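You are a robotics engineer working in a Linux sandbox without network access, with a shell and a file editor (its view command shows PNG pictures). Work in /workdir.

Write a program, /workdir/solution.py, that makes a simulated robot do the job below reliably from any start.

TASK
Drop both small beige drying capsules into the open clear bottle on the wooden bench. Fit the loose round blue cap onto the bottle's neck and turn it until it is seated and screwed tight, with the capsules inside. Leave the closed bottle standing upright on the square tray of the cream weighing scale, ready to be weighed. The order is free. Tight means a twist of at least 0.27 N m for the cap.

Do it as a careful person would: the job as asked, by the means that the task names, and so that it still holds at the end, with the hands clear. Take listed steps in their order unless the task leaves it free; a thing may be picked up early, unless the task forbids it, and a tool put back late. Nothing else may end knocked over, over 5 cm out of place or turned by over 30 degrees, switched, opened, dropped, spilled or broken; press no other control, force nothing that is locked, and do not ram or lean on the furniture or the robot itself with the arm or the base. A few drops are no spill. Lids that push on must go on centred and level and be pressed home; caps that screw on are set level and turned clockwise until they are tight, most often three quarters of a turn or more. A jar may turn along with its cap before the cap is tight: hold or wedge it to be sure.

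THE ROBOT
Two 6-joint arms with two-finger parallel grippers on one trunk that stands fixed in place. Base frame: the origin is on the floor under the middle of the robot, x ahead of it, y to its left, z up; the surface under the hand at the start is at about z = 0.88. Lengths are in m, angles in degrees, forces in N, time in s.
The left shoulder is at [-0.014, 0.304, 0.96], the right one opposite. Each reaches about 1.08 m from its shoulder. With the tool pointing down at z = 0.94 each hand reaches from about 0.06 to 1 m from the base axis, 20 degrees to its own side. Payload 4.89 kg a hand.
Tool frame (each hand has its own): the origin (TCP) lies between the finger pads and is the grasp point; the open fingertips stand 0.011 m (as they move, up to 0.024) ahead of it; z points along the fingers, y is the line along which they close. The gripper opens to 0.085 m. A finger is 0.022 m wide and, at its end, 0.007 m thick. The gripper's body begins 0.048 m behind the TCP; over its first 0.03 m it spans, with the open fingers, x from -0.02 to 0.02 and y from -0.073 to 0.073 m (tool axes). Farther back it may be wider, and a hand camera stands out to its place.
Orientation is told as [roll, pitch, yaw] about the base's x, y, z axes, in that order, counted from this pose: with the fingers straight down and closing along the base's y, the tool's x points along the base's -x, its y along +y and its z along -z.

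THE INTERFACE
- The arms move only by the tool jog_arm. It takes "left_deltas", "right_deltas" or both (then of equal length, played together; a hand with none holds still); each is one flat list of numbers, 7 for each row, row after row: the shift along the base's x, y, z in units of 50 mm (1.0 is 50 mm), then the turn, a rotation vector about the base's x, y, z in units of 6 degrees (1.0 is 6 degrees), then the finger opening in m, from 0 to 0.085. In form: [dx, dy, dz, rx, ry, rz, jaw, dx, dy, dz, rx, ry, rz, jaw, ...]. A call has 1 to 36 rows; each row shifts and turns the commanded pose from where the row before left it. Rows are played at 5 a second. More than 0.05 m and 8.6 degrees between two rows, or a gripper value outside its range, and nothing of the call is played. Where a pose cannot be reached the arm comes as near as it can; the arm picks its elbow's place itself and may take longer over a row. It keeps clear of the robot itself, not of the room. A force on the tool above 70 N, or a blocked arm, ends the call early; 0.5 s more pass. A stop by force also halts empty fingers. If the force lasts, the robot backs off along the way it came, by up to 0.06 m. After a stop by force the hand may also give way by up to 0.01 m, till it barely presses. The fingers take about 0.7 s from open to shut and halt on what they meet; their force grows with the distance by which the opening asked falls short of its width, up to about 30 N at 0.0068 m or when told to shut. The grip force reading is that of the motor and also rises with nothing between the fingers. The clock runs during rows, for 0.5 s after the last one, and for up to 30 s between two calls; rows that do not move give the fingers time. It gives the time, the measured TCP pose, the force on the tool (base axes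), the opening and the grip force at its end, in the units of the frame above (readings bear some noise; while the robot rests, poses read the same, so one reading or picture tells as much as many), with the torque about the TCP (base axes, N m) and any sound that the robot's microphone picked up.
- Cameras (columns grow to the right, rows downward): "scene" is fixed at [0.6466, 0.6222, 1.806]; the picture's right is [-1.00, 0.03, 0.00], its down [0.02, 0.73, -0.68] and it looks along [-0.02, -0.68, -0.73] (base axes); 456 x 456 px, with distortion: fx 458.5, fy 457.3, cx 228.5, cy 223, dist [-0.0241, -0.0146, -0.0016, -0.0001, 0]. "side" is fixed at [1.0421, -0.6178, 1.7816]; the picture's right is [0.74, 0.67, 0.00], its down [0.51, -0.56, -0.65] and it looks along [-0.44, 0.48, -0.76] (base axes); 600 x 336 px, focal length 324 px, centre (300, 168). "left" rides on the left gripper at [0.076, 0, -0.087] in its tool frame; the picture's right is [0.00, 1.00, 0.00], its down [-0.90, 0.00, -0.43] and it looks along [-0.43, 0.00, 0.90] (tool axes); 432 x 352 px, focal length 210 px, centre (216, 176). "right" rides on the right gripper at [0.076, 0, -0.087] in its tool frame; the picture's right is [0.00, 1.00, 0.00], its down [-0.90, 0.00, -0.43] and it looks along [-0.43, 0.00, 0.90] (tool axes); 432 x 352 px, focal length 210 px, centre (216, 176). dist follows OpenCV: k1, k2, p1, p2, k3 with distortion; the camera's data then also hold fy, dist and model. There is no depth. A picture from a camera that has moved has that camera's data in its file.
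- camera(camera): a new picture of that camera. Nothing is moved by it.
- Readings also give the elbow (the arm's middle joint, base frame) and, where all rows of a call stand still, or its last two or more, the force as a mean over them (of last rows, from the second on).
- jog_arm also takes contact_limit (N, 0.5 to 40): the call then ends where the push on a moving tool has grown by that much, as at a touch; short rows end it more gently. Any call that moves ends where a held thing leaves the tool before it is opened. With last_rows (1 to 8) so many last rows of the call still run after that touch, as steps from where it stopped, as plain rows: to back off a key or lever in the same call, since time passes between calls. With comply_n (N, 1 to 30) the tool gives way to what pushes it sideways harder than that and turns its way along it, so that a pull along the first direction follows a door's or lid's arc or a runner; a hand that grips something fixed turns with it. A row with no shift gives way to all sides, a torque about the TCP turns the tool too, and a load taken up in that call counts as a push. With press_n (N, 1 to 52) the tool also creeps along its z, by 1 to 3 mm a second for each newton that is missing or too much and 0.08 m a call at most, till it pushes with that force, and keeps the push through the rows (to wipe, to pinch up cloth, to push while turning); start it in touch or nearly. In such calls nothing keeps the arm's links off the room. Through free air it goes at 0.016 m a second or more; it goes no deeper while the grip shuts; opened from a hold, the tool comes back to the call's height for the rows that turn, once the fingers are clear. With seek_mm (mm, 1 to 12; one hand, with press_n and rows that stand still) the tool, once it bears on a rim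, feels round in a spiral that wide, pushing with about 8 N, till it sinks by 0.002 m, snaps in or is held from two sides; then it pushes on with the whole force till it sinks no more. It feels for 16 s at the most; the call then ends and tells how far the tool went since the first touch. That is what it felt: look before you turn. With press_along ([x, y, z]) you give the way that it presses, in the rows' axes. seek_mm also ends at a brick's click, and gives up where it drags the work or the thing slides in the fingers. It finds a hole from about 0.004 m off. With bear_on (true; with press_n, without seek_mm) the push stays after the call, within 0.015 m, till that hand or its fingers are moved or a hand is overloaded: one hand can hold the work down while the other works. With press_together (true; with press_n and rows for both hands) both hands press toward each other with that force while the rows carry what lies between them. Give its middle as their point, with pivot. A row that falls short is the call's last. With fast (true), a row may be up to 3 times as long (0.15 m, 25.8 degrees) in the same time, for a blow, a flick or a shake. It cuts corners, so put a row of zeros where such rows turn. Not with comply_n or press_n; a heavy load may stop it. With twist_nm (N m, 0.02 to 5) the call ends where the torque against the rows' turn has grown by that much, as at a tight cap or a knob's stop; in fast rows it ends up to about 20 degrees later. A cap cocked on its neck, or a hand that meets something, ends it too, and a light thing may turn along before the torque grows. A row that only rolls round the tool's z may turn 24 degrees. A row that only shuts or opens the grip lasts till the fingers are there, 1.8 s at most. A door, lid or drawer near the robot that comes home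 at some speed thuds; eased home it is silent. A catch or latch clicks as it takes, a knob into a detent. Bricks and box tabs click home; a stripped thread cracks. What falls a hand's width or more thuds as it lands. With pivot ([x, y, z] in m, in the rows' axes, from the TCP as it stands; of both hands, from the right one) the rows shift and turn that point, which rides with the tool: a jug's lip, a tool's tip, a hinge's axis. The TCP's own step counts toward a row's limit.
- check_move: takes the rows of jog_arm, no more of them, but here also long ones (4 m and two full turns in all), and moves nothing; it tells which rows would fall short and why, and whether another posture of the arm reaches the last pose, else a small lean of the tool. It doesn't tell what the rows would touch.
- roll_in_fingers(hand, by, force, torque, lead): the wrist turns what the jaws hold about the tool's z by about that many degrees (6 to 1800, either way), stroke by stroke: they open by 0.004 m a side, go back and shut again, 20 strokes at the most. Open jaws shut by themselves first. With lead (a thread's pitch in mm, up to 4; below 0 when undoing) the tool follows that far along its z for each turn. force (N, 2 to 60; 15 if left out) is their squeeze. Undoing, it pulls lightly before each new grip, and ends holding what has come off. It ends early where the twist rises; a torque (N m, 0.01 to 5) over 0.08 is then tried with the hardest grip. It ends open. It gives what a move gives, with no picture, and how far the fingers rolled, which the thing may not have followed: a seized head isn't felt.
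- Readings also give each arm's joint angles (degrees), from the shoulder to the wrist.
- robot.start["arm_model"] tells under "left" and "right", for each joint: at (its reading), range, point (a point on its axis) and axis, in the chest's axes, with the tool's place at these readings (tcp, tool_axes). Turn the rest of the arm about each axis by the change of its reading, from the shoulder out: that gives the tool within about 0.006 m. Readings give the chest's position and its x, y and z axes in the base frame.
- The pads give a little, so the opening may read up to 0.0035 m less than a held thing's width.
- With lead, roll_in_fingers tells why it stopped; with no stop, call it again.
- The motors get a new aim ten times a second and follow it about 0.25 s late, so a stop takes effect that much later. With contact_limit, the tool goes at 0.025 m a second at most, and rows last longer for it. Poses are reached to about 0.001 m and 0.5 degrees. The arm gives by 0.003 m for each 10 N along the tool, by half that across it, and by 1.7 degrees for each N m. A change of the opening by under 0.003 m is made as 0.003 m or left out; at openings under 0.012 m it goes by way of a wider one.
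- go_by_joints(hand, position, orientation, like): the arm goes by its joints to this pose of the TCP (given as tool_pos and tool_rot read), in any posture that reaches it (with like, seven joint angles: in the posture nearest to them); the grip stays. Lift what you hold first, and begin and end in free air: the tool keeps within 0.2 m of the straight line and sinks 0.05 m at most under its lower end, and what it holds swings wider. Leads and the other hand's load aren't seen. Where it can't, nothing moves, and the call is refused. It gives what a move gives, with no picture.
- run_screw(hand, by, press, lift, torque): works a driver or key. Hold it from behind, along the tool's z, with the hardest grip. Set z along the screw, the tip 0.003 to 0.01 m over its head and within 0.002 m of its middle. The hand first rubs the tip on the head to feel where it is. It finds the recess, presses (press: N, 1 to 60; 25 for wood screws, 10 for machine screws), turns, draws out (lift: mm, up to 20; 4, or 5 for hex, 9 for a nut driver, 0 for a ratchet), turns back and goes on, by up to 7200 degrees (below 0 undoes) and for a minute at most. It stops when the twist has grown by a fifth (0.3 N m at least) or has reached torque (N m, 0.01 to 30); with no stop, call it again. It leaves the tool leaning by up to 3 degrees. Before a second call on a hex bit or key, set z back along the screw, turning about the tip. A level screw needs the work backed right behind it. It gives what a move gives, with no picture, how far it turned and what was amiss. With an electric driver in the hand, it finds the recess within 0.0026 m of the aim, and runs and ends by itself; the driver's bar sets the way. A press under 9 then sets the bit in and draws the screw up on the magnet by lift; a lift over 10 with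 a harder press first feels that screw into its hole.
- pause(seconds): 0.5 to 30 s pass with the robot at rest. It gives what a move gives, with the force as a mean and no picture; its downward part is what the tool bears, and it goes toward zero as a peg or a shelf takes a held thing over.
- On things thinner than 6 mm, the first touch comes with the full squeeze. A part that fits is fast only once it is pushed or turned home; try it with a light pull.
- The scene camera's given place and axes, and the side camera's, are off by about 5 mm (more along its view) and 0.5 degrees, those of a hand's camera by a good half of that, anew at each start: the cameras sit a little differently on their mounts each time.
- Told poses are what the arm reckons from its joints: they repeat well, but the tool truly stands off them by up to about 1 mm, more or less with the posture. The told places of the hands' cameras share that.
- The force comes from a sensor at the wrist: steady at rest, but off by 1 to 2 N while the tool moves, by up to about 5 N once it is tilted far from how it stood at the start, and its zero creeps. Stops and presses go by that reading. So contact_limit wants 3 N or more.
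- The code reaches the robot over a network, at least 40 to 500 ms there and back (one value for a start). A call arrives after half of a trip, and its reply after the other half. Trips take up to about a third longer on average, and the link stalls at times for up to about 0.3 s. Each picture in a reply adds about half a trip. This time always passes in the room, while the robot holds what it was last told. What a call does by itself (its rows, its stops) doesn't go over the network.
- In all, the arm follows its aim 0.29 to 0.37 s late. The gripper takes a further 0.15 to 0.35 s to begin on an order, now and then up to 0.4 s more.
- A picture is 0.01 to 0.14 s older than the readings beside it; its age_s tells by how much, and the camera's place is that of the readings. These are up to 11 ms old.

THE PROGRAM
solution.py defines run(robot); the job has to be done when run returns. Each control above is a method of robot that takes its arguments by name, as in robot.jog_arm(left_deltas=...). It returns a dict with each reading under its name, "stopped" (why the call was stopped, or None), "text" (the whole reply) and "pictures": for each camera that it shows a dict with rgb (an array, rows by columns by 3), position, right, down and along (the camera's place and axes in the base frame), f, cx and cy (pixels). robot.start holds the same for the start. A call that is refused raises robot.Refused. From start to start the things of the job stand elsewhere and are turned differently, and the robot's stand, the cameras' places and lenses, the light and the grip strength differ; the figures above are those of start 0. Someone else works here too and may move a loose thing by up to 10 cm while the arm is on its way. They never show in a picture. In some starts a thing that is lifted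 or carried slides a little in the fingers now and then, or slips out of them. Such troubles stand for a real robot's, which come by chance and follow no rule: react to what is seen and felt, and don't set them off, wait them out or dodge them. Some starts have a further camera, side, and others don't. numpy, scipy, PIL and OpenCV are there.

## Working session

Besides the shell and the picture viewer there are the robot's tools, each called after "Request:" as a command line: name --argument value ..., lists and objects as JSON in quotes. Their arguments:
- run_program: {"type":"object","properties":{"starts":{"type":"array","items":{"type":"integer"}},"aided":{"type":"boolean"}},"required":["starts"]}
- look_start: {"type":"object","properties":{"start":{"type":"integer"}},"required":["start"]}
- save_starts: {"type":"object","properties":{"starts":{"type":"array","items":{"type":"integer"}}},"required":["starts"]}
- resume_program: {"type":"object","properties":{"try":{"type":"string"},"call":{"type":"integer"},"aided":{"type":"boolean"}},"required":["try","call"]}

Start 0 reads:
time_s: 0.0
left_tool_pos: [0.3841, 0.054, 1.2068]
left_tool_rot: [0.0, 0.0, 0.0]
left_contact_force: [0.0, 0.0, 0.0]
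left_torque: [0.0, 0.0, 0.0]
left_grip_width: 0.0852
left_gripper_force: 0.1
left_joint angles: [32.6, -2.2, 0.0, 82.8, 80.6, 90.0, 32.5]
left_elbow: [0.0419, 0.423, 1.385]
right_tool_pos: [0.4865, -0.2785, 1.2518]
right_tool_rot: [0.0, 0.0, 0.0]
right_contact_force: [0.0, 0.0, 0.0]
right_torque: [0.0, 0.0, 0.0]
right_grip_width: 0.0852
right_gripper_force: 0.0
right_joint angles: [1.0, -6.4, 0.0, 79.9, 73.5, 90.0, 1.0]
right_elbow: [0.013, -0.4141, 1.3821]
chest position: [-0.0, -0.0, 0.9599]
chest axes: [[1.0, -0.0002, 0.0], [0.0002, 1.0, 0.0], [0.0, 0.0, 1.0]]
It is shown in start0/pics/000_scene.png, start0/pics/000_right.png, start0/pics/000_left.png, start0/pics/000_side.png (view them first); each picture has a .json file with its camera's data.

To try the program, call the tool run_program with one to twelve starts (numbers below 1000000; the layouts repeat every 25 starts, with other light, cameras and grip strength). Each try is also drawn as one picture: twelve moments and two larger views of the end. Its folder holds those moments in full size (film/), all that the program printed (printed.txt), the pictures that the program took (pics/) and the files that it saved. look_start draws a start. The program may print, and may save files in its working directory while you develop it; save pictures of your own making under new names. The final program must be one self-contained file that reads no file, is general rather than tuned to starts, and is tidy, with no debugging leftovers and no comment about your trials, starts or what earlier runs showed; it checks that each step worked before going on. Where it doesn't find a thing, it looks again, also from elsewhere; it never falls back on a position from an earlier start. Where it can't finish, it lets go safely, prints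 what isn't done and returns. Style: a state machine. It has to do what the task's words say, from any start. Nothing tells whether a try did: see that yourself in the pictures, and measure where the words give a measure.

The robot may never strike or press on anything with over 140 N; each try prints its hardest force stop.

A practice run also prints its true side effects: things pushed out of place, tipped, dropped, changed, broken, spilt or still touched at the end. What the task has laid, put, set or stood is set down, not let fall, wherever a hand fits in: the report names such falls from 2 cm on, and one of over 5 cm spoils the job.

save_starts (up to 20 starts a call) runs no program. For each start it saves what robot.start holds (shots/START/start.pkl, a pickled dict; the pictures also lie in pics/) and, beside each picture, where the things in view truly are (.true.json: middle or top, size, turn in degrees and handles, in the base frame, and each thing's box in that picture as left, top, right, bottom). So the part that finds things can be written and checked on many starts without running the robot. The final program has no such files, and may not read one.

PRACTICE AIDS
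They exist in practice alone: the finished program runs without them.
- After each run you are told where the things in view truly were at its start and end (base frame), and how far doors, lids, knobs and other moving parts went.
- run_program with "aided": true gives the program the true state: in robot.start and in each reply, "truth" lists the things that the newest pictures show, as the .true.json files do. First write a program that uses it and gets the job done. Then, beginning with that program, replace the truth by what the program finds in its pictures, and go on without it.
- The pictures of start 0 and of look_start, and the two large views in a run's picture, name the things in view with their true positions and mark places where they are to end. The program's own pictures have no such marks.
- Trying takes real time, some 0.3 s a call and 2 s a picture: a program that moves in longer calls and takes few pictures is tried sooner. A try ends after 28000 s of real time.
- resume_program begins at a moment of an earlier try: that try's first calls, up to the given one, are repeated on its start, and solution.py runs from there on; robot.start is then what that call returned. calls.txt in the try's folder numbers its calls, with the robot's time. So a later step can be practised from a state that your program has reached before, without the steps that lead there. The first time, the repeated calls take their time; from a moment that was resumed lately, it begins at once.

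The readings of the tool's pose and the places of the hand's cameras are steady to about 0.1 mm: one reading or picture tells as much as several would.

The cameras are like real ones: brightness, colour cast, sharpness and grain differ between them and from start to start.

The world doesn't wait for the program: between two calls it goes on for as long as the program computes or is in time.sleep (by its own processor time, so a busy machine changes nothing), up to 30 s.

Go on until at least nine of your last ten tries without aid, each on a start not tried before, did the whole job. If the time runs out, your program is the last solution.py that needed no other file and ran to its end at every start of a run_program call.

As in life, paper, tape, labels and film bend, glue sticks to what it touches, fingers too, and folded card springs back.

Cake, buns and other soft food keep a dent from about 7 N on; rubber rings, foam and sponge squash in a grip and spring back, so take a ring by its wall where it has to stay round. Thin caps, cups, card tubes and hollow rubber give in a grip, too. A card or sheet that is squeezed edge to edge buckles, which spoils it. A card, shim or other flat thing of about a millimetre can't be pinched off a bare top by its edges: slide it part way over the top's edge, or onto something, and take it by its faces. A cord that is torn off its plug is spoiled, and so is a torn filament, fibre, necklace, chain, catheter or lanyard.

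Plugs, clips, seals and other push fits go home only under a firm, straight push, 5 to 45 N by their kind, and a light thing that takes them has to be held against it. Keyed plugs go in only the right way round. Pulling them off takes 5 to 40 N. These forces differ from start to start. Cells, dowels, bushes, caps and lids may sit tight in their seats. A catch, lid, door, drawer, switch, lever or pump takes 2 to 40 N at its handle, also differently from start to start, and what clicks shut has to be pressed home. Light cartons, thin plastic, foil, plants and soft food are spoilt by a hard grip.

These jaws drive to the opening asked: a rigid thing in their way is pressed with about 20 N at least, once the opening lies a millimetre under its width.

```bash
cd /workdir; ls -laR . | head -50; cat start0/pics/*.json; nproc; free -g; python3 -c "import cv2, scipy, numpy, sys; print(cv2.__version__, scipy.__version__, numpy.__version__, sys.version)"
```

```text
.:
total 16
drwxr-xr-x  4 agent agent 4096 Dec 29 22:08 .
drwxr-xr-x 22 root  root  4096 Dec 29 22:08 ..
drwxr-xr-x  2 agent agent 4096 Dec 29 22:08 pics
drwxr-xr-x  3 agent agent 4096 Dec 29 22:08 start0

./pics:
total 8
drwxr-xr-x 2 agent agent 4096 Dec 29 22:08 .
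drwxr-xr-x 4 agent agent 4096 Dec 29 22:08 ..

./start0:
total 12
drwxr-xr-x 3 agent agent 4096 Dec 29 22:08 .
drwxr-xr-x 4 agent agent 4096 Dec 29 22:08 ..
drwxr-xr-x 2 agent agent 4096 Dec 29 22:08 pics

./start0/pics:
total 1136
drwxr-xr-x 2 agent agent   4096 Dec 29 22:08 .
drwxr-xr-x 3 agent agent   4096 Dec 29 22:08 ..
-rw-r--r-- 1 agent agent    194 Jan  1  1970 000_left.json
-rw-r--r-- 1 agent agent 241908 Jan  1  1970 000_left.png
-rw-r--r-- 1 agent agent    196 Jan  1  1970 000_right.json
-rw-r--r-- 1 agent agent 234878 Jan  1  1970 000_right.png
-rw-r--r-- 1 agent agent    278 Jan  1  1970 000_scene.json
-rw-r--r-- 1 agent agent 336444 Jan  1  1970 000_scene.png
-rw-r--r-- 1 agent agent    198 Jan  1  1970 000_side.json
-rw-r--r-- 1 agent agent 313388 Jan  1  1970 000_side.png
{"position": [0.3068, 0.0539, 1.2937], "right": [0.0001, 1.0, -0.0002], "down": [0.9024, -0.0, 0.4309], "along": [0.4309, -0.0002, -0.9024], "f": 209.8, "cx": 216.0, "cy": 176.0, "age_s": 0.043}{"position": [0.4108, -0.2791, 1.3387], "right": [-0.0008, 1.0, 0.0004], "down": [0.9023, 0.0005, 0.4311], "along": [0.4311, 0.0008, -0.9023], "f": 209.8, "cx": 216.0, "cy": 176.0, "age_s": 0.044}{"position": [0.6466, 0.6222, 1.806], "right": [-0.9996, 0.0266, 0.0], "down": [0.0195, 0.7324, -0.6806], "along": [-0.0181, -0.6804, -0.7326], "f": 458.5, "cx": 228.5, "cy": 223.0, "fy": 457.3, "dist": [-0.0241, -0.0146, -0.0016, -0.0001, 0], "model": "radial", "age_s": 0.042}{"position": [1.0421, -0.6178, 1.7816], "right": [0.7391, 0.6735, 0.0], "down": [0.5129, -0.5629, -0.6481], "along": [-0.4365, 0.4791, -0.7615], "f": 324.1, "cx": 300.0, "cy": 168.0, "age_s": 0.052}2
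               total        used        free      shared  buff/cache   available
Mem:               3           0           3           0           0           3
Swap:              0           0           0
4.12.0 1.16.1 2.3.5 3.13.15 (main, Aug  5 2026, 12:25:43) [GCC 15.3.0]
```

View /workdir/start0/pics/000_scene.png

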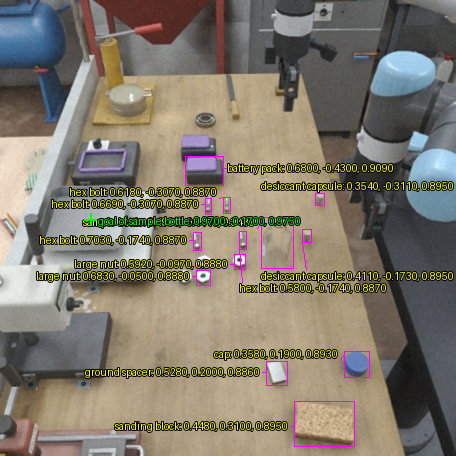

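View /workdir/start0/pics/000_right.png

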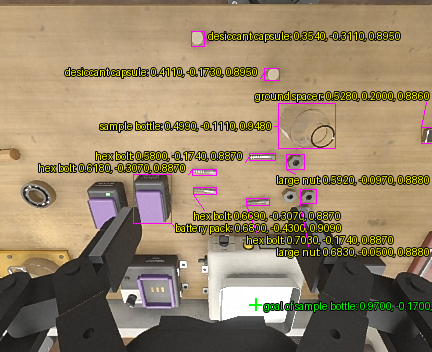

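View /workdir/start0/pics/000_left.png

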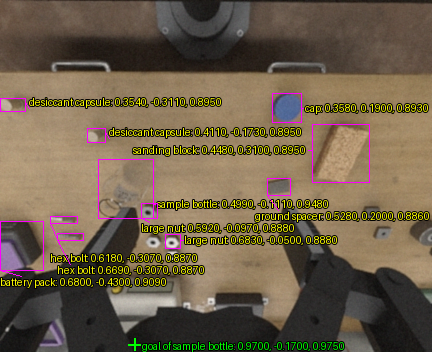

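View /workdir/start0/pics/000_side.png

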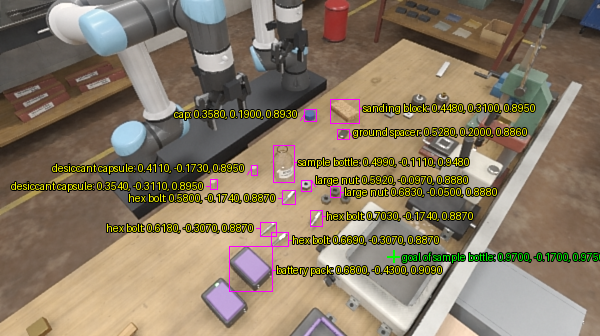

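Request:
save_starts --starts '[0,1,2,3,4,5,6,7,8,9,10,11,12,13,14,15,16,17,18,19]'

```text
shots/0: start.pkl, pics/000_scene.true.json, pics/000_right.true.json, pics/000_left.true.json, pics/000_side.true.json
shots/1: start.pkl, pics/000_scene.true.json, pics/000_right.true.json, pics/000_left.true.json, pics/000_side.true.json
shots/2: start.pkl, pics/000_scene.true.json, pics/000_right.true.json, pics/000_left.true.json, pics/000_side.true.json
shots/3: start.pkl, pics/000_scene.true.json, pics/000_right.true.json, pics/000_left.true.json, pics/000_side.true.json
shots/4: start.pkl, pics/000_scene.true.json, pics/000_right.true.json, pics/000_left.true.json, pics/000_side.true.json
shots/5: start.pkl, pics/000_scene.true.json, pics/000_right.true.json, pics/000_left.true.json, pics/000_side.true.json
shots/6: start.pkl, pics/000_scene.true.json, pics/000_right.true.json, pics/000_left.true.json, pics/000_side.true.json
shots/7: start.pkl, pics/000_scene.true.json, pics/000_right.true.json, pics/000_left.true.json, pics/000_side.true.json
shots/8: start.pkl, pics/000_scene.true.json, pics/000_right.true.json, pics/000_left.true.json, pics/000_side.true.json
shots/9: start.pkl, pics/000_scene.true.json, pics/000_right.true.json, pics/000_left.true.json, pics/000_side.true.json
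shots/10: start.pkl, pics/000_scene.true.json, pics/000_right.true.json, pics/000_left.true.json, pics/000_side.true.json
shots/11: start.pkl, pics/000_scene.true.json, pics/000_right.true.json, pics/000_left.true.json, pics/000_side.true.json
shots/12: start.pkl, pics/000_scene.true.json, pics/000_right.true.json, pics/000_left.true.json, pics/000_side.true.json
shots/13: start.pkl, pics/000_scene.true.json, pics/000_right.true.json, pics/000_left.true.json, pics/000_side.true.json
shots/14: start.pkl, pics/000_scene.true.json, pics/000_right.true.json, pics/000_left.true.json, pics/000_side.true.json
shots/15: start.pkl, pics/000_scene.true.json, pics/000_right.true.json, pics/000_left.true.json, pics/000_side.true.json
shots/16: start.pkl, pics/000_scene.true.json, pics/000_right.true.json, pics/000_left.true.json, pics/000_side.true.json
shots/17: start.pkl, pics/000_scene.true.json, pics/000_right.true.json, pics/000_left.true.json, pics/000_side.true.json
shots/18: start.pkl, pics/000_scene.true.json, pics/000_right.true.json, pics/000_left.true.json, pics/000_side.true.json
shots/19: start.pkl, pics/000_scene.true.json, pics/000_right.true.json, pics/000_left.true.json, pics/000_side.true.json
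```

```bash
cd /workdir; ls -la shots/0 shots/0/pics; cat shots/0/pics/000_scene.true.json; echo; cat shots/0/pics/000_side.true.json; python3 - <<'E'
import pickle, numpy as np
s=pickle.load(open('shots/0/start.pkl','rb'))
for k,v in s.items():
    if k=='pictures':
        for c,p in v.items(): print(c,{a:(b.shape if hasattr(b,'shape') else b) for a,b in p.items()})
    else: print(k,':',v)
E
```

```text
shots/0:
total 2108
drwxr-xr-x  3 agent agent    4096 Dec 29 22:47 .
drwxr-xr-x 22 agent agent    4096 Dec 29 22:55 ..
drwxr-xr-x  2 agent agent    4096 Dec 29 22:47 pics
-rw-r--r--  1 agent agent 2146120 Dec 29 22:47 start.pkl

shots/0/pics:
total 1104
drwxr-xr-x 2 agent agent   4096 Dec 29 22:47 .
drwxr-xr-x 3 agent agent   4096 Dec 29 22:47 ..
-rw-r--r-- 1 agent agent    194 Jan  1  1970 000_left.json
-rw-r--r-- 1 agent agent 234271 Jan  1  1970 000_left.png
-rw-r--r-- 1 agent agent   2277 Jan  1  1970 000_left.true.json
-rw-r--r-- 1 agent agent    196 Jan  1  1970 000_right.json
-rw-r--r-- 1 agent agent 220644 Jan  1  1970 000_right.png
-rw-r--r-- 1 agent agent   2287 Jan  1  1970 000_right.true.json
-rw-r--r-- 1 agent agent    278 Jan  1  1970 000_scene.json
-rw-r--r-- 1 agent agent 327897 Jan  1  1970 000_scene.png
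-rw-r--r-- 1 agent agent   2349 Jan  1  1970 000_scene.true.json
-rw-r--r-- 1 agent agent    198 Jan  1  1970 000_side.json
-rw-r--r-- 1 agent agent 298124 Jan  1  1970 000_side.png
-rw-r--r-- 1 agent agent   2348 Jan  1  1970 000_side.true.json
{"time_s": 0.0, "things": [{"name": "desiccant capsule", "centre": [0.354, -0.311, 0.895], "size": [0.02, 0.02, 0.03], "yaw": -127.0, "tilt": 0, "foot_top_z": [0.88, 0.91], "box": [315, 193, 324, 205]}, {"name": "sample bottle", "centre": [0.499, -0.111, 0.948], "size": [0.07, 0.07, 0.136], "yaw": 69.0, "tilt": 0, "foot_top_z": [0.88, 1.016], "box": [261, 217, 293, 268]}, {"name": "desiccant capsule", "centre": [0.411, -0.173, 0.895], "size": [0.02, 0.02, 0.03], "yaw": -68.0, "tilt": 0, "foot_top_z": [0.88, 0.91], "box": [302, 229, 311, 242]}, {"name": "counting scale dish", "top": [0.97, -0.17, 0.975], "size": [0.17, 0.17], "yaw": -90.0}, {"name": "cap", "centre": [0.358, 0.19, 0.893], "size": [0.047, 0.047, 0.026], "yaw": -90.0, "tilt": 0, "foot_top_z": [0.88, 0.906], "box": [344, 351, 369, 377]}, {"name": "ground spacer", "centre": [0.528, 0.2, 0.886], "size": [0.045, 0.03, 0.012], "yaw": -78.0, "tilt": 0, "foot_top_z": [0.88, 0.892], "box": [266, 361, 287, 385]}, {"name": "hex bolt", "centre": [0.618, -0.307, 0.887], "size": [0.057, 0.015, 0.017], "yaw": -91.0, "tilt": 30, "foot_top_z": [0.876, 0.899], "box": [223, 197, 230, 213]}, {"name": "hex bolt", "centre": [0.58, -0.174, 0.887], "size": [0.057, 0.015, 0.017], "yaw": -89.0, "tilt": 30, "foot_top_z": [0.876, 0.899], "box": [239, 231, 246, 249]}, {"name": "sanding block", "centre": [0.448, 0.31, 0.895], "size": [0.11, 0.062, 0.03], "yaw": -10.0, "tilt": 0, "foot_top_z": [0.88, 0.91], "box": [294, 401, 354, 446]}, {"name": "large nut", "centre": [0.592, -0.097, 0.888], "size":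 [0.035, 0.03, 0.016], "yaw": -96.0, "tilt": 0, "foot_top_z": [0.88, 0.896], "box": [234, 254, 245, 269]}, {"name": "hex bolt", "centre": [0.669, -0.307, 0.887], "size": [0.057, 0.015, 0.017], "yaw": -96.0, "tilt": 30, "foot_top_z": [0.876, 0.899], "box": [205, 198, 211, 214]}, {"name": "battery pack", "centre": [0.68, -0.43, 0.909], "size": [0.072, 0.11, 0.058], "yaw": -90.0, "tilt": 0, "foot_top_z": [0.88, 0.938], "box": [185, 156, 223, 185]}, {"name": "hex bolt", "centre": [0.703, -0.174, 0.887], "size": [0.057, 0.015, 0.017], "yaw": -83.0, "tilt": 30, "foot_top_z": [0.876, 0.899], "box": [193, 232, 201, 250]}, {"name": "large nut", "centre": [0.683, -0.05, 0.888], "size": [0.035, 0.03, 0.016], "yaw": -96.0, "tilt": 0, "foot_top_z": [0.88, 0.896], "box": [196, 270, 210, 285]}]}
{"time_s": 0.0, "things": [{"name": "desiccant capsule", "centre": [0.354, -0.311, 0.895], "size": [0.02, 0.02, 0.03], "yaw": -127.0, "tilt": 0, "foot_top_z": [0.88, 0.91], "box": [210, 179, 217, 189]}, {"name": "sample bottle", "centre": [0.499, -0.111, 0.948], "size": [0.07, 0.07, 0.136], "yaw": 69.0, "tilt": 0, "foot_top_z": [0.88, 1.016], "box": [273, 145, 294, 182]}, {"name": "desiccant capsule", "centre": [0.411, -0.173, 0.895], "size": [0.02, 0.02, 0.03], "yaw": -68.0, "tilt": 0, "foot_top_z": [0.88, 0.91], "box": [251, 165, 257, 175]}, {"name": "counting scale dish", "top": [0.97, -0.17, 0.975], "size": [0.17, 0.17], "yaw": -90.0}, {"name": "cap", "centre": [0.358, 0.19, 0.893], "size": [0.047, 0.047, 0.026], "yaw": -90.0, "tilt": 0, "foot_top_z": [0.88, 0.906], "box": [304, 109, 316, 121]}, {"name": "ground spacer", "centre": [0.528, 0.2, 0.886], "size": [0.045, 0.03, 0.012], "yaw": -78.0, "tilt": 0, "foot_top_z": [0.88, 0.892], "box": [337, 129, 349, 139]}, {"name": "hex bolt", "centre":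 [0.618, -0.307, 0.887], "size": [0.057, 0.015, 0.017], "yaw": -91.0, "tilt": 30, "foot_top_z": [0.876, 0.899], "box": [260, 222, 276, 236]}, {"name": "hex bolt", "centre": [0.58, -0.174, 0.887], "size": [0.057, 0.015, 0.017], "yaw": -89.0, "tilt": 30, "foot_top_z": [0.876, 0.899], "box": [282, 190, 295, 204]}, {"name": "sanding block", "centre": [0.448, 0.31, 0.895], "size": [0.11, 0.062, 0.03], "yaw": -10.0, "tilt": 0, "foot_top_z": [0.88, 0.91], "box": [330, 99, 359, 123]}, {"name": "large nut", "centre": [0.592, -0.097, 0.888], "size": [0.035, 0.03, 0.016], "yaw": -96.0, "tilt": 0, "foot_top_z": [0.88, 0.896], "box": [301, 180, 311, 191]}, {"name": "hex bolt", "centre": [0.669, -0.307, 0.887], "size": [0.057, 0.015, 0.017], "yaw": -96.0, "tilt": 30, "foot_top_z": [0.876, 0.899], "box": [271, 232, 288, 246]}, {"name": "battery pack", "centre": [0.68, -0.43, 0.909], "size": [0.072, 0.11, 0.058], "yaw": -90.0, "tilt": 0, "foot_top_z": [0.88, 0.938], "box": [229, 246, 272, 291]}, {"name": "hex bolt", "centre": [0.703, -0.174, 0.887], "size": [0.057, 0.015, 0.017], "yaw": -83.0, "tilt": 30, "foot_top_z": [0.876, 0.899], "box": [310, 210, 322, 226]}, {"name": "large nut", "centre": [0.683, -0.05, 0.888], "size": [0.035, 0.03, 0.016], "yaw": -96.0, "tilt": 0, "foot_top_z": [0.88, 0.896], "box": [330, 186, 340, 197]}]}stopped : None
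text : time_s: 0.0
left_tool_pos: [0.3841, 0.054, 1.2068]
left_tool_rot: [0.0, 0.0, 0.0]
left_contact_force: [0.0, 0.0, 0.0]
left_torque: [0.0, 0.0, 0.0]
left_grip_width: 0.0852
left_gripper_force: 0.1
left_joint angles: [32.6, -2.2, 0.0, 82.8, 80.6, 90.0, 32.5]
left_elbow: [0.0419, 0.423, 1.385]
right_tool_pos: [0.4865, -0.2785, 1.2518]
right_tool_rot: [0.0, 0.0, 0.0]
right_contact_force: [0.0, 0.0, 0.0]
right_torque: [0.0, 0.0, 0.0]
right_grip_width: 0.0852
right_gripper_force: 0.0
right_joint angles: [1.0, -6.4, 0.0, 79.9, 73.5, 90.0, 1.0]
right_elbow: [0.013, -0.4141, 1.3821]
chest position: [-0.0, -0.0, 0.9599]
chest axes: [[1.0, -0.0002, 0.0], [0.0002, 1.0, 0.0], [0.0, 0.0, 1.0]]
time_s : 0.0
left_tool_pos : [0.3841, 0.054, 1.2068]
left_tool_rot : [0.0, 0.0, 0.0]
left_contact_force : [0.0, 0.0, 0.0]
left_torque : [0.0, 0.0, 0.0]
left_grip_width : 0.0852
left_gripper_force : 0.1
left_joint angles : [32.6, -2.2, 0.0, 82.8, 80.6, 90.0, 32.5]
left_elbow : [0.0419, 0.423, 1.385]
right_tool_pos : [0.4865, -0.2785, 1.2518]
right_tool_rot : [0.0, 0.0, 0.0]
right_contact_force : [0.0, 0.0, 0.0]
right_torque : [0.0, 0.0, 0.0]
right_grip_width : 0.0852
right_gripper_force : 0.0
right_joint angles : [1.0, -6.4, 0.0, 79.9, 73.5, 90.0, 1.0]
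right_elbow : [0.013, -0.4141, 1.3821]
chest position : [-0.0, -0.0, 0.9599]
chest axes : [[1.0, -0.0002, 0.0], [0.0002, 1.0, 0.0], [0.0, 0.0, 1.0]]
scene {'position': (3,), 'right': (3,), 'down': (3,), 'along': (3,), 'f': 458.5, 'cx': 228.5, 'cy': 223.0, 'fy': 457.3, 'dist': (5,), 'model': 'radial', 'age_s': 0.042, 'rgb': (456, 456, 3)}
right {'position': (3,), 'right': (3,), 'down': (3,), 'along': (3,), 'f': 209.8, 'cx': 216.0, 'cy': 176.0, 'age_s': 0.044, 'rgb': (352, 432, 3)}
left {'position': (3,), 'right': (3,), 'down': (3,), 'along': (3,), 'f': 209.8, 'cx': 216.0, 'cy': 176.0, 'age_s': 0.043, 'rgb': (352, 432, 3)}
side {'position': (3,), 'right': (3,), 'down': (3,), 'along': (3,), 'f': 324.1, 'cx': 300.0, 'cy': 168.0, 'age_s': 0.052, 'rgb': (336, 600, 3)}
arm_model : {'left': {'at': [32.56, -2.22, 0.0, 82.78, 80.55, 90.0, 32.54], 'range': [[-170.0, 170.0], [-95.0, 112.0], [0.0, 0.0], [2.0, 164.0], [-66.0, 273.0], [-170.0, 170.0], [-175.0, 175.0]], 'point': [[0.06, 0.42, 0.0], [-0.0143, 0.3037, 0.0], [-0.0143, 0.3037, 0.0], [0.0424, 0.423, 0.4247], [0.3683, 0.2148, 0.4889], [0.2999, 0.1078, 0.4889], [0.3842, 0.054, 0.3889]], 'axis': [[0.0, 0.0, -1.0], [0.5382, 0.8428, 0.0], [0.0, 0.0, 0.0], [0.5382, 0.8428, 0.0], [-0.5382, -0.8428, 0.0], [0.8428, -0.5382, -0.0003], [0.0002, -0.0001, 1.0]], 'slides': [False, False, False, False, False, False, False], 'tcp': [0.3842, 0.054, 0.2469], 'tool_axes': [[-1.0, 0.0003, 0.0002], [0.0003, 1.0, 0.0001], [-0.0002, 0.0001, -1.0]]}, 'right': {'at': [1.0, -6.35, 0.0, 79.87, 73.5, 89.97, 0.98], 'range': [[-170.0, 170.0], [-95.0, 112.0], [0.0, 0.0], [2.0, 164.0], [-66.0, 273.0], [-170.0, 170.0], [-175.0, 175.0]], 'point': [[0.06, -0.42, 0.0], [0.0576, -0.282, 0.0], [0.0576, -0.282, 0.0], [0.0129, -0.4138, 0.4224], [0.3887, -0.4073, 0.5336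], [0.3865, -0.2803, 0.5336], [0.4864, -0.2785, 0.4336]], 'axis': [[0.0, 0.0, 1.0], [-0.0175, 0.9998, 0.0], [0.0, 0.0, 0.0], [-0.0175, 0.9998, 0.0], [0.0175, -0.9998, 0.0], [-0.9998, -0.0175, 0.0003], [-0.0003, 0.0005, -1.0]], 'slides': [False, False, False, False, False, False, False], 'tcp': [0.4864, -0.2784, 0.2915], 'tool_axes': [[-1.0, -0.0004, 0.0003], [-0.0004, 1.0, 0.0005], [-0.0003, 0.0005, -1.0]]}}
```

Request:
save_starts --starts '[20,21,22,23,24]'

```text
shots/20: start.pkl, pics/000_scene.true.json, pics/000_right.true.json, pics/000_left.true.json, pics/000_side.true.json
shots/21: start.pkl, pics/000_scene.true.json, pics/000_right.true.json, pics/000_left.true.json, pics/000_side.true.json
shots/22: start.pkl, pics/000_scene.true.json, pics/000_right.true.json, pics/000_left.true.json, pics/000_side.true.json
shots/23: start.pkl, pics/000_scene.true.json, pics/000_right.true.json, pics/000_left.true.json, pics/000_side.true.json
shots/24: start.pkl, pics/000_scene.true.json, pics/000_right.true.json, pics/000_left.true.json, pics/000_side.true.json
```

```bash
cd /workdir; mkdir -p tools view; cat > tools/ds.py <<'E'
import pickle, json, glob, os, numpy as np
def load(n):
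    return pickle.load(open(f'/workdir/shots/{n}/start.pkl','rb'))
def truth(n):
    out={}
    seen=set()
    for f in glob.glob(f'/workdir/shots/{n}/pics/*.true.json'):
        for t in json.load(open(f))['things']:
            key=(t['name'],tuple(t.get('centre',t.get('top'))))
            if key in seen: continue
            seen.add(key)
            out.setdefault(t['name'],[]).append(t)
    return out
def starts():
    return sorted(int(x) for x in os.listdir('/workdir/shots'))
E
python3 - <<'E'
import sys; sys.path.insert(0,'tools')
from ds import *
for n in starts():
    s=load(n); t=truth(n)
    print(n, list(s['pictures']), 'L',s['left_tool_pos'],'R',s['right_tool_pos'], s['chest position'])
    for k in ['sample bottle','cap','desiccant capsule','counting scale dish']:
        for x in t.get(k,[]):
            print('    ',k,x.get('centre',x.get('top')),x['size'],x['yaw'],x.get('tilt'))
    print('     others',[ (k,len(v)) for k,v in t.items() if k not in ['sample bottle','cap','desiccant capsule','counting scale dish']])
E
```

```text
0 ['scene', 'right', 'left', 'side'] L [0.3841, 0.054, 1.2068] R [0.4865, -0.2785, 1.2518] [-0.0, -0.0, 0.9599]
     sample bottle [0.499, -0.111, 0.948] [0.07, 0.07, 0.136] 69.0 0
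     cap [0.358, 0.19, 0.893] [0.047, 0.047, 0.026] -90.0 0
     desiccant capsule [0.354, -0.311, 0.895] [0.02, 0.02, 0.03] -127.0 0
     desiccant capsule [0.411, -0.173, 0.895] [0.02, 0.02, 0.03] -68.0 0
     counting scale dish [0.97, -0.17, 0.975] [0.17, 0.17] -90.0 None
     others [('ground spacer', 1), ('hex bolt', 4), ('sanding block', 1), ('large nut', 2), ('battery pack', 1)]
1 ['scene', 'right', 'left', 'side'] L [0.441, 0.174, 1.233] R [0.3564, -0.1538, 1.2916] [0.0, 0.0, 0.96]
     sample bottle [0.657, 0.078, 0.948] [0.07, 0.07, 0.136] 109.0 0
     cap [0.461, 0.19, 0.893] [0.047, 0.047, 0.026] -90.0 0
     desiccant capsule [0.316, -0.34, 0.895] [0.02, 0.02, 0.03] 78.0 0
     desiccant capsule [0.455, 0.049, 0.895] [0.02, 0.02, 0.03] -70.0 0
     counting scale dish [0.97, -0.17, 0.975] [0.17, 0.17] -90.0 None
     others [('sanding block', 1), ('ground spacer', 1)]
2 ['scene', 'right', 'left', 'side'] L [0.4492, 0.1527, 1.2074] R [0.3582, -0.1495, 1.2912] [0.0, -0.0, 0.96]
     sample bottle [0.525, 0.034, 0.948] [0.07, 0.07, 0.136] -90.0 0
     cap [0.404, 0.19, 0.893] [0.047, 0.047, 0.026] -90.0 0
     desiccant capsule [0.37, -0.316, 0.895] [0.02, 0.02, 0.03] -79.0 0
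     desiccant capsule [0.457, 0.037, 0.895] [0.02, 0.02, 0.03] -160.0 0
     counting scale dish [0.92, -0.17, 0.975] [0.17, 0.17] -90.0 None
     others [('ground spacer', 1), ('sanding block', 1), ('large nut', 4), ('square nut blank', 1), ('hex bolt', 1), ('thickness gauge switch', 1)]
3 ['scene', 'right', 'left', 'side'] L [0.3743, 0.1032, 1.2452] R [0.4302, -0.1988, 1.2399] [0.0, 0.0001, 0.9599]
     sample bottle [0.537, 0.059, 0.948] [0.07, 0.07, 0.136] -62.0 0
     cap [0.376, 0.14, 0.893] [0.047, 0.047, 0.026] -90.0 0
     desiccant capsule [0.261, -0.155, 0.895] [0.02, 0.02, 0.03] -52.0 0
     desiccant capsule [0.413, -0.122, 0.895] [0.02, 0.02, 0.03] 114.0 0
     counting scale dish [0.92, -0.22, 0.975] [0.17, 0.17] -90.0 None
     others [('hex bolt', 4), ('large nut', 4), ('sanding block', 1), ('ground spacer', 1)]
4 ['scene', 'right', 'left', 'side'] L [0.4365, 0.1856, 1.2359] R [0.3713, -0.1124, 1.3159] [-0.0, -0.0001, 0.9599]
     sample bottle [0.734, 0.082, 0.948] [0.07, 0.07, 0.136] 32.0 0
     cap [0.546, 0.19, 0.893] [0.047, 0.047, 0.026] -90.0 0
     desiccant capsule [0.478, 0.121, 0.895] [0.02, 0.02, 0.03] -115.0 0
     desiccant capsule [0.396, -0.126, 0.895] [0.02, 0.02, 0.03] -171.0 0
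     counting scale dish [0.92, -0.17, 0.975] [0.17, 0.17] -90.0 None
     others [('sanding block', 1), ('square nut blank', 1), ('ground spacer', 1)]
5 ['scene', 'right', 'left', 'side'] L [0.4798, 0.2901, 1.2634] R [0.5225, -0.2015, 1.2078] [0.0001, -0.0002, 0.9599]
     sample bottle [0.366, 0.167, 0.948] [0.07, 0.07, 0.136] 77.0 0
     cap [0.444, 0.24, 0.893] [0.047, 0.047, 0.026] -90.0 0
     desiccant capsule [0.455, -0.267, 0.895] [0.02, 0.02, 0.03] 0.0 0
     desiccant capsule [0.494, 0.033, 0.895] [0.02, 0.02, 0.03] 104.0 0
     counting scale dish [0.92, -0.12, 0.975] [0.17, 0.17] -90.0 None
     others [('hex bolt', 4), ('large nut', 3), ('counting scale piece dial', 1), ('battery pack', 1), ('counting scale zero button', 1), ('sanding block', 1)]
6 ['scene', 'right', 'left', 'side'] L [0.3615, 0.1411, 1.3175] R [0.4366, -0.1853, 1.2585] [-0.0, 0.0001, 0.9598]
     sample bottle [0.37, 0.018, 0.948] [0.07, 0.07, 0.136] 33.0 0
     cap [0.43, 0.134, 0.893] [0.047, 0.047, 0.026] -90.0 0
     desiccant capsule [0.278, -0.373, 0.895] [0.02, 0.02, 0.03] 77.0 0
     desiccant capsule [0.314, 0.14, 0.895] [0.02, 0.02, 0.03] 105.0 0
     counting scale dish [0.87, -0.17, 0.975] [0.17, 0.17] -90.0 None
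     others [('hex bolt', 4), ('large nut', 4), ('counting scale zero button', 1), ('counting scale piece dial', 1)]
7 ['scene', 'right', 'left', 'side'] L [0.4402, 0.177, 1.2632] R [0.4465, -0.1586, 1.2437] [0.0, 0.0, 0.96]
     sample bottle [0.605, 0.005, 0.948] [0.07, 0.07, 0.136] -77.0 0
     cap [0.406, 0.19, 0.893] [0.047, 0.047, 0.026] -90.0 0
     desiccant capsule [0.314, 0.08, 0.895] [0.02, 0.02, 0.03] -63.0 0
     desiccant capsule [0.444, -0.077, 0.895] [0.02, 0.02, 0.03] 154.0 0
     counting scale dish [0.97, -0.17, 0.975] [0.17, 0.17] -90.0 None
     others [('hex bolt', 4), ('large nut', 3), ('sanding block', 1), ('ground spacer', 1)]
8 ['scene', 'right', 'left', 'side'] L [0.3605, 0.1434, 1.2745] R [0.3545, -0.158, 1.274] [-0.0, -0.0001, 0.9599]
     sample bottle [0.366, 0.06, 0.948] [0.07, 0.07, 0.136] 143.0 0
     cap [0.337, 0.19, 0.893] [0.047, 0.047, 0.026] -90.0 0
     desiccant capsule [0.329, -0.13, 0.895] [0.02, 0.02, 0.03] 171.0 0
     desiccant capsule [0.266, 0.071, 0.895] [0.02, 0.02, 0.03] 100.0 0
     counting scale dish [0.92, -0.17, 0.975] [0.17, 0.17] -90.0 None
     others [('ground spacer', 1), ('sanding block', 1), ('hex bolt', 1), ('large nut', 1)]
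9 ['scene', 'right', 'left', 'side'] L [0.4328, 0.1947, 1.2402] R [0.4442, -0.167, 1.2351] [-0.0002, 0.0002, 0.96]
     sample bottle [0.409, 0.089, 0.948] [0.07, 0.07, 0.136] -104.0 0
     cap [0.372, 0.24, 0.893] [0.047, 0.047, 0.026] -90.0 0
     desiccant capsule [0.26, -0.053, 0.895] [0.02, 0.02, 0.03] 174.0 0
     desiccant capsule [0.493, 0.016, 0.895] [0.02, 0.02, 0.03] -69.0 0
     counting scale dish [0.87, -0.12, 0.975] [0.17, 0.17] -90.0 None
     others [('hex bolt', 4), ('large nut', 3), ('ground spacer', 1), ('sanding block', 1), ('counting scale zero button', 1), ('counting scale piece dial', 1)]
10 ['scene', 'right', 'left', 'side'] L [0.4442, 0.1654, 1.2074] R [0.3483, -0.1706, 1.3154] [0.0001, 0.0001, 0.96]
     sample bottle [0.584, -0.065, 0.948] [0.07, 0.07, 0.136] 144.0 0
     cap [0.449, 0.14, 0.893] [0.047, 0.047, 0.026] -90.0 0
     desiccant capsule [0.442, 0.019, 0.895] [0.02, 0.02, 0.03] 161.0 0
     desiccant capsule [0.525, -0.233, 0.895] [0.02, 0.02, 0.03] 29.0 0
     counting scale dish [0.97, -0.22, 0.975] [0.17, 0.17] -90.0 None
     others [('sanding block', 1), ('ground spacer', 1), ('square nut blank', 1)]
11 ['scene', 'right', 'left', 'side'] L [0.3743, 0.1032, 1.2954] R [0.3368, -0.1933, 1.2996] [0.0, -0.0, 0.96]
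     sample bottle [0.33, 0.034, 0.948] [0.07, 0.07, 0.136] 69.0 0
     cap [0.323, 0.14, 0.893] [0.047, 0.047, 0.026] -90.0 0
     desiccant capsule [0.428, -0.293, 0.895] [0.02, 0.02, 0.03] 152.0 0
     desiccant capsule [0.295, -0.179, 0.895] [0.02, 0.02, 0.03] -45.0 0
     counting scale dish [0.92, -0.22, 0.975] [0.17, 0.17] -90.0 None
     others [('ground spacer', 1), ('sanding block', 1)]
12 ['scene', 'right', 'left', 'side'] L [0.5213, 0.2055, 1.2063] R [0.3612, -0.1413, 1.2915] [0.0, -0.0002, 0.96]
     sample bottle [0.659, 0.054, 0.948] [0.07, 0.07, 0.136] -2.0 0
     cap [0.541, 0.19, 0.893] [0.047, 0.047, 0.026] -90.0 0
     desiccant capsule [0.462, -0.204, 0.895] [0.02, 0.02, 0.03] 42.0 0
     desiccant capsule [0.383, 0.035, 0.895] [0.02, 0.02, 0.03] -66.0 0
     counting scale dish [0.92, -0.17, 0.975] [0.17, 0.17] -90.0 None
     others [('sanding block', 1), ('ground spacer', 1), ('thickness gauge switch', 1), ('square nut blank', 2), ('hand tapper crank', 1), ('large nut', 3), ('thickness gauge lever', 1), ('thickness gauge plunger', 1)]
13 ['scene', 'right', 'left', 'side'] L [0.4759, 0.2963, 1.25] R [0.4621, -0.1066, 1.2069] [-0.0, -0.0001, 0.9599]
     sample bottle [0.431, 0.145, 0.948] [0.07, 0.07, 0.136] -157.0 0
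     cap [0.475, 0.24, 0.893] [0.047, 0.047, 0.026] -90.0 0
     desiccant capsule [0.639, -0.059, 0.895] [0.02, 0.02, 0.03] 83.0 0
     desiccant capsule [0.531, -0.106, 0.895] [0.02, 0.02, 0.03] -54.0 0
     counting scale dish [0.97, -0.12, 0.975] [0.17, 0.17] -90.0 None
     others [('hex bolt', 4), ('large nut', 4), ('sanding block', 1), ('ground spacer', 1), ('square nut blank', 1)]
14 ['scene', 'right', 'left', 'side'] L [0.4552, 0.3265, 1.2522] R [0.3699, -0.1187, 1.2794] [-0.0002, -0.0001, 0.96]
     sample bottle [0.534, 0.088, 0.948] [0.07, 0.07, 0.136] 98.0 0
     cap [0.47, 0.24, 0.893] [0.047, 0.047, 0.026] -90.0 0
     desiccant capsule [0.492, -0.052, 0.895] [0.02, 0.02, 0.03] 70.0 0
     desiccant capsule [0.328, 0.238, 0.895] [0.02, 0.02, 0.03] 155.0 0
     counting scale dish [0.97, -0.12, 0.975] [0.17, 0.17] -90.0 None
     others [('sanding block', 1), ('ground spacer', 1), ('square nut blank', 1), ('hex bolt', 1)]
15 ['scene', 'right', 'left', 'side'] L [0.3707, 0.1155, 1.2827] R [0.3469, -0.1739, 1.3288] [-0.0001, 0.0001, 0.9599]
     sample bottle [0.61, 0.037, 0.948] [0.07, 0.07, 0.136] 143.0 0
     cap [0.434, 0.14, 0.893] [0.047, 0.047, 0.026] -90.0 0
     desiccant capsule [0.442, -0.338, 0.895] [0.02, 0.02, 0.03] 34.0 0
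     desiccant capsule [0.477, -0.019, 0.895] [0.02, 0.02, 0.03] 47.0 0
     counting scale dish [0.92, -0.22, 0.975] [0.17, 0.17] -90.0 None
     others [('sanding block', 1)]
16 ['scene', 'right', 'left', 'side'] L [0.3823, 0.0692, 1.2276] R [0.3907, -0.2684, 1.2827] [0.0001, 0.0001, 0.96]
     sample bottle [0.398, -0.049, 0.948] [0.07, 0.07, 0.136] 107.0 0
     cap [0.48, 0.074, 0.893] [0.047, 0.047, 0.026] -90.0 0
     desiccant capsule [0.398, -0.289, 0.895] [0.02, 0.02, 0.03] -109.0 0
     desiccant capsule [0.438, -0.304, 0.895] [0.02, 0.02, 0.03] 32.0 0
     counting scale dish [0.92, -0.22, 0.975] [0.17, 0.17] -90.0 None
     others [('sanding block', 1), ('hex bolt', 2), ('large nut', 1), ('ground spacer', 1)]
17 ['scene', 'right', 'left', 'side'] L [0.5201, 0.2084, 1.2074] R [0.4763, -0.2949, 1.2536] [-0.0001, 0.0, 0.9601]
     sample bottle [0.615, 0.037, 0.948] [0.07, 0.07, 0.136] -138.0 0
     cap [0.53, 0.103, 0.893] [0.047, 0.047, 0.026] -90.0 0
     desiccant capsule [0.416, -0.259, 0.895] [0.02, 0.02, 0.03] -99.0 0
     desiccant capsule [0.376, -0.205, 0.895] [0.02, 0.02, 0.03] 51.0 0
     counting scale dish [0.97, -0.17, 0.975] [0.17, 0.17] -90.0 None
     others [('sanding block', 1), ('ground spacer', 1), ('hex bolt', 3), ('square nut blank', 2), ('battery pack', 1), ('large nut', 2), ('thickness gauge switch', 1)]
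18 ['scene', 'right', 'left', 'side'] L [0.3536, 0.1603, 1.3275] R [0.3731, -0.1073, 1.2591] [-0.0, 0.0001, 0.9601]
     sample bottle [0.349, 0.155, 0.948] [0.07, 0.07, 0.136] 72.0 0
     cap [0.48, 0.147, 0.893] [0.047, 0.047, 0.026] -90.0 0
     desiccant capsule [0.303, -0.351, 0.895] [0.02, 0.02, 0.03] 6.0 0
     desiccant capsule [0.604, 0.107, 0.895] [0.02, 0.02, 0.03] -135.0 0
     counting scale dish [0.92, -0.17, 0.975] [0.17, 0.17] -90.0 None
     others [('large nut', 1), ('hex bolt', 1)]
19 ['scene', 'right', 'left', 'side'] L [0.3472, 0.1735, 1.3134] R [0.5131, -0.2255, 1.2075] [-0.0001, -0.0, 0.96]
     sample bottle [0.293, 0.035, 0.948] [0.07, 0.07, 0.136] 155.0 0
     desiccant capsule [0.446, 0.055, 0.895] [0.02, 0.02, 0.03] -76.0 0
     desiccant capsule [0.389, -0.271, 0.895] [0.02, 0.02, 0.03] 16.0 0
     counting scale dish [0.92, -0.12, 0.975] [0.17, 0.17] -90.0 None
     others [('hex bolt', 4), ('battery pack', 2), ('large nut', 3), ('counting scale piece dial', 1), ('counting scale zero button', 1), ('counting scale switch', 1)]
20 ['scene', 'right', 'left', 'side'] L [0.434, 0.1911, 1.2546] R [0.3581, -0.1488, 1.3041] [-0.0001, 0.0002, 0.9599]
     sample bottle [0.556, 0.048, 0.948] [0.07, 0.07, 0.136] 33.0 0
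     cap [0.424, 0.19, 0.893] [0.047, 0.047, 0.026] -90.0 0
     desiccant capsule [0.332, -0.32, 0.895] [0.02, 0.02, 0.03] 173.0 0
     desiccant capsule [0.341, 0.072, 0.895] [0.02, 0.02, 0.03] -32.0 0
     counting scale dish [0.97, -0.17, 0.975] [0.17, 0.17] -90.0 None
     others [('sanding block', 1), ('ground spacer', 1)]
21 ['scene', 'right', 'left', 'side'] L [0.4469, 0.1591, 1.2069] R [0.4419, -0.1728, 1.2604] [0.0001, -0.0001, 0.9598]
     sample bottle [0.748, 0.054, 0.948] [0.07, 0.07, 0.136] -168.0 0
     cap [0.449, 0.14, 0.893] [0.047, 0.047, 0.026] -90.0 0
     desiccant capsule [0.293, -0.091, 0.895] [0.02, 0.02, 0.03] -9.0 0
     desiccant capsule [0.517, 0.127, 0.895] [0.02, 0.02, 0.03] -42.0 0
     counting scale dish [0.92, -0.22, 0.975] [0.17, 0.17] -90.0 None
     others [('sanding block', 1), ('ground spacer', 1), ('large nut', 4), ('hex bolt', 3), ('square nut blank', 1)]
22 ['scene', 'right', 'left', 'side'] L [0.4216, 0.2173, 1.2674] R [0.3778, -0.0874, 1.2708] [0.0001, 0.0001, 0.9602]
     sample bottle [0.407, 0.14, 0.948] [0.07, 0.07, 0.136] 93.0 0
     cap [0.48, 0.111, 0.893] [0.047, 0.047, 0.026] -90.0 0
     desiccant capsule [0.564, 0.005, 0.895] [0.02, 0.02, 0.03] 51.0 0
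     desiccant capsule [0.513, 0.009, 0.895] [0.02, 0.02, 0.03] 80.0 0
     counting scale dish [0.92, -0.17, 0.975] [0.17, 0.17] -90.0 None
     others [('sanding block', 1), ('large nut', 1), ('hex bolt', 1)]
23 ['scene', 'right', 'left', 'side'] L [0.3874, 0.0146, 1.2074] R [0.5002, -0.5013, 1.2303] [-0.0002, 0.0002, 0.9601]
     sample bottle [0.356, -0.193, 0.948] [0.07, 0.07, 0.136] -156.0 0
     cap [0.346, 0.14, 0.893] [0.047, 0.047, 0.026] -90.0 0
     desiccant capsule [0.383, -0.367, 0.895] [0.02, 0.02, 0.03] 24.0 0
     desiccant capsule [0.328, -0.033, 0.895] [0.02, 0.02, 0.03] -103.0 0
     counting scale dish [0.87, -0.22, 0.975] [0.17, 0.17] -90.0 None
     others [('battery pack', 2), ('ground spacer', 1), ('large nut', 3), ('hex bolt', 3), ('sanding block', 1), ('counting scale piece dial', 1)]
24 ['scene', 'right', 'left', 'side'] L [0.4622, 0.1077, 1.207] R [0.3936, -0.2645, 1.2976] [-0.0, -0.0001, 0.96]
     sample bottle [0.414, -0.012, 0.948] [0.07, 0.07, 0.136] 119.0 0
     cap [0.48, 0.08, 0.893] [0.047, 0.047, 0.026] -90.0 0
     desiccant capsule [0.417, -0.289, 0.895] [0.02, 0.02, 0.03] 8.0 0
     desiccant capsule [0.266, -0.029, 0.895] [0.02, 0.02, 0.03] 95.0 0
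     counting scale dish [0.92, -0.17, 0.975] [0.17, 0.17] -90.0 None
     others [('sanding block', 1), ('ground spacer', 1), ('large nut', 4), ('hex bolt', 2), ('thickness gauge switch', 1)]
```

```bash
cd /workdir; cat > tools/mont.py <<'E'
import sys; sys.path.insert(0,'/workdir/tools')
from ds import *
import cv2
def montage(ims, cols, path, labels=None):
    h=max(i.shape[0] for i in ims); w=max(i.shape[1] for i in ims)
    rows=(len(ims)+cols-1)//cols
    M=np.zeros((rows*h,cols*w,3),np.uint8)
    for k,i in enumerate(ims):
        i=np.ascontiguousarray(i).copy()
        if i.ndim==2: i=np.dstack([i]*3)
        if labels: cv2.putText(i,str(labels[k]),(3,14),cv2.FONT_HERSHEY_SIMPLEX,0.5,(255,255,0),1)
        M[(k//cols)*h:(k//cols)*h+i.shape[0],(k%cols)*w:(k%cols)*w+i.shape[1]]=i
    cv2.imwrite(path,M[...,::-1])
E
python3 - <<'E'
import sys; sys.path.insert(0,'tools')
from mont import *
ns=[0,1,2,3,4,5,6,9,12,18,19,21]
montage([load(n)['pictures']['scene']['rgb'] for n in ns],4,'view/a.png',ns)
montage([load(n)['pictures']['side']['rgb'] for n in ns],3,'view/b.png',ns)
for n in starts():
    s=load(n)
    print(n,[ (c,p['rgb'].shape,np.round(p['position'],2).tolist(),np.round(p['along'],2).tolist(),p['f']) for c,p in s['pictures'].items() if c in('scene','side')], s['pictures']['left']['f'], s['pictures']['right']['f'],s['pictures']['left']['rgb'].shape)
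E
```

```text
0 [('scene', (456, 456, 3), [0.65, 0.62, 1.81], [-0.02, -0.68, -0.73], 458.5), ('side', (336, 600, 3), [1.04, -0.62, 1.78], [-0.44, 0.48, -0.76], 324.1)] 209.8 209.8 (352, 432, 3)
1 [('scene', (456, 456, 3), [0.75, 0.02, 2.1], [-0.17, -0.21, -0.96], 457.0), ('side', (336, 600, 3), [0.82, -0.72, 1.84], [-0.28, 0.62, -0.73], 447.4)] 209.8 209.8 (352, 432, 3)
2 [('scene', (456, 456, 3), [0.5, -0.11, 2.07], [0.07, 0.04, -1.0], 509.2), ('side', (336, 600, 3), [0.9, -0.76, 1.67], [-0.37, 0.67, -0.65], 364.2)] 209.8 209.8 (352, 432, 3)
3 [('scene', (456, 456, 3), [0.75, -0.0, 2.1], [-0.22, -0.2, -0.96], 483.1), ('side', (336, 600, 3), [1.08, 0.48, 1.73], [-0.47, -0.62, -0.62], 461.6)] 209.8 209.8 (352, 432, 3)
4 [('scene', (456, 456, 3), [0.72, 0.08, 2.03], [-0.14, -0.18, -0.97], 406.0), ('side', (336, 600, 3), [1.21, -0.43, 1.7], [-0.57, 0.38, -0.73], 316.1)] 209.8 209.8 (352, 432, 3)
5 [('scene', (456, 456, 3), [1.64, 0.19, 1.84], [-0.8, -0.15, -0.58], 604.5), ('side', (336, 600, 3), [0.89, -0.52, 1.86], [-0.29, 0.52, -0.8], 317.1)] 209.8 209.8 (352, 432, 3)
6 [('scene', (456, 456, 3), [0.2, 0.03, 2.02], [0.21, -0.23, -0.95], 415.7), ('side', (336, 600, 3), [1.52, -0.18, 1.93], [-0.74, 0.05, -0.67], 422.2)] 209.8 209.8 (352, 432, 3)
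7 [('scene', (456, 456, 3), [0.61, -0.13, 2.12], [-0.04, 0.07, -1.0], 465.1), ('side', (336, 600, 3), [1.46, 0.03, 2.14], [-0.61, -0.07, -0.79], 439.7)] 209.8 209.8 (352, 432, 3)
8 [('scene', (456, 456, 3), [1.07, -0.77, 1.49], [-0.51, 0.71, -0.47], 465.6), ('side', (336, 600, 3), [0.64, 0.69, 1.78], [-0.12, -0.72, -0.68], 461.6)] 209.8 209.8 (352, 432, 3)
9 [('scene', (456, 456, 3), [0.41, 0.05, 2.11], [0.04, -0.08, -1.0], 414.1), ('side', (336, 600, 3), [1.25, 0.3, 2.18], [-0.53, -0.28, -0.8], 461.6)] 209.8 209.8 (352, 432, 3)
10 [('scene', (456, 456, 3), [0.64, -0.15, 2.08], [-0.02, 0.05, -1.0], 469.5), ('side', (336, 600, 3), [1.34, 0.15, 1.72], [-0.7, -0.29, -0.65], 387.5)] 209.8 209.8 (352, 432, 3)
11 [('scene', (456, 456, 3), [0.73, -0.0, 2.08], [-0.23, -0.1, -0.97], 460.5), ('side', (336, 600, 3), [1.13, 0.55, 1.58], [-0.57, -0.68, -0.45], 461.6)] 209.8 209.8 (352, 432, 3)
12 [('scene', (456, 456, 3), [0.63, -0.12, 2.04], [0.06, 0.08, -1.0], 464.0), ('side', (336, 600, 3), [1.26, -0.37, 1.68], [-0.64, 0.28, -0.71], 314.6)] 209.8 209.8 (352, 432, 3)
13 [('scene', (456, 456, 3), [0.42, 0.25, 2.05], [0.15, -0.29, -0.94], 478.2), ('side', (336, 600, 3), [0.9, -0.72, 1.65], [-0.25, 0.76, -0.6], 373.4)] 209.8 209.8 (352, 432, 3)
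14 [('scene', (456, 456, 3), [0.41, 0.1, 2.04], [0.17, -0.2, -0.96], 395.0), ('side', (336, 600, 3), [1.53, 0.24, 2.07], [-0.66, -0.16, -0.73], 461.6)] 209.8 209.8 (352, 432, 3)
15 [('scene', (456, 456, 3), [0.62, 0.23, 1.98], [-0.01, -0.36, -0.93], 428.5), ('side', (336, 600, 3), [1.1, 0.61, 2.04], [-0.39, -0.6, -0.7], 461.6)] 209.8 209.8 (352, 432, 3)
16 [('scene', (456, 456, 3), [0.24, -0.13, 1.98], [0.32, 0.06, -0.94], 380.0), ('side', (336, 600, 3), [0.68, -0.81, 1.74], [-0.12, 0.72, -0.68], 444.7)] 209.8 209.8 (352, 432, 3)
17 [('scene', (456, 456, 3), [0.74, 0.15, 2.05], [-0.11, -0.3, -0.95], 424.9), ('side', (336, 600, 3), [1.32, -0.44, 1.64], [-0.69, 0.31, -0.65], 310.2)] 209.8 209.8 (352, 432, 3)
18 [('scene', (456, 456, 3), [1.67, -0.15, 1.83], [-0.81, 0.04, -0.58], 579.8), ('side', (336, 600, 3), [0.81, -0.88, 1.65], [-0.32, 0.77, -0.56], 384.4)] 209.8 209.8 (352, 432, 3)
19 [('scene', (456, 456, 3), [1.27, 0.2, 1.69], [-0.71, -0.3, -0.64], 456.8), ('side', (336, 600, 3), [1.03, -0.63, 2.2], [-0.35, 0.43, -0.83], 410.0)] 209.8 209.8 (352, 432, 3)
20 [('scene', (456, 456, 3), [1.25, 0.1, 1.82], [-0.61, -0.18, -0.77], 459.6), ('side', (336, 600, 3), [0.71, 0.87, 2.07], [-0.08, -0.69, -0.72], 461.6)] 209.8 209.8 (352, 432, 3)
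21 [('scene', (456, 456, 3), [0.76, -0.0, 2.09], [-0.21, -0.17, -0.96], 493.1), ('side', (336, 600, 3), [1.2, -0.62, 1.61], [-0.62, 0.53, -0.58], 425.3)] 209.8 209.8 (352, 432, 3)
22 [('scene', (456, 456, 3), [0.52, 0.04, 2.07], [0.02, -0.07, -1.0], 421.2), ('side', (336, 600, 3), [1.05, 0.27, 1.9], [-0.48, -0.35, -0.8], 456.5)] 209.8 209.8 (352, 432, 3)
23 [('scene', (456, 456, 3), [0.21, -0.28, 1.96], [0.32, 0.18, -0.93], 456.2), ('side', (336, 600, 3), [1.03, 0.08, 1.84], [-0.53, -0.28, -0.8], 344.4)] 209.8 209.8 (352, 432, 3)
24 [('scene', (456, 456, 3), [1.22, 0.11, 1.76], [-0.64, -0.27, -0.72], 462.7), ('side', (336, 600, 3), [0.54, -0.74, 1.78], [0.02, 0.68, -0.73], 459.5)] 209.8 209.8 (352, 432, 3)
```

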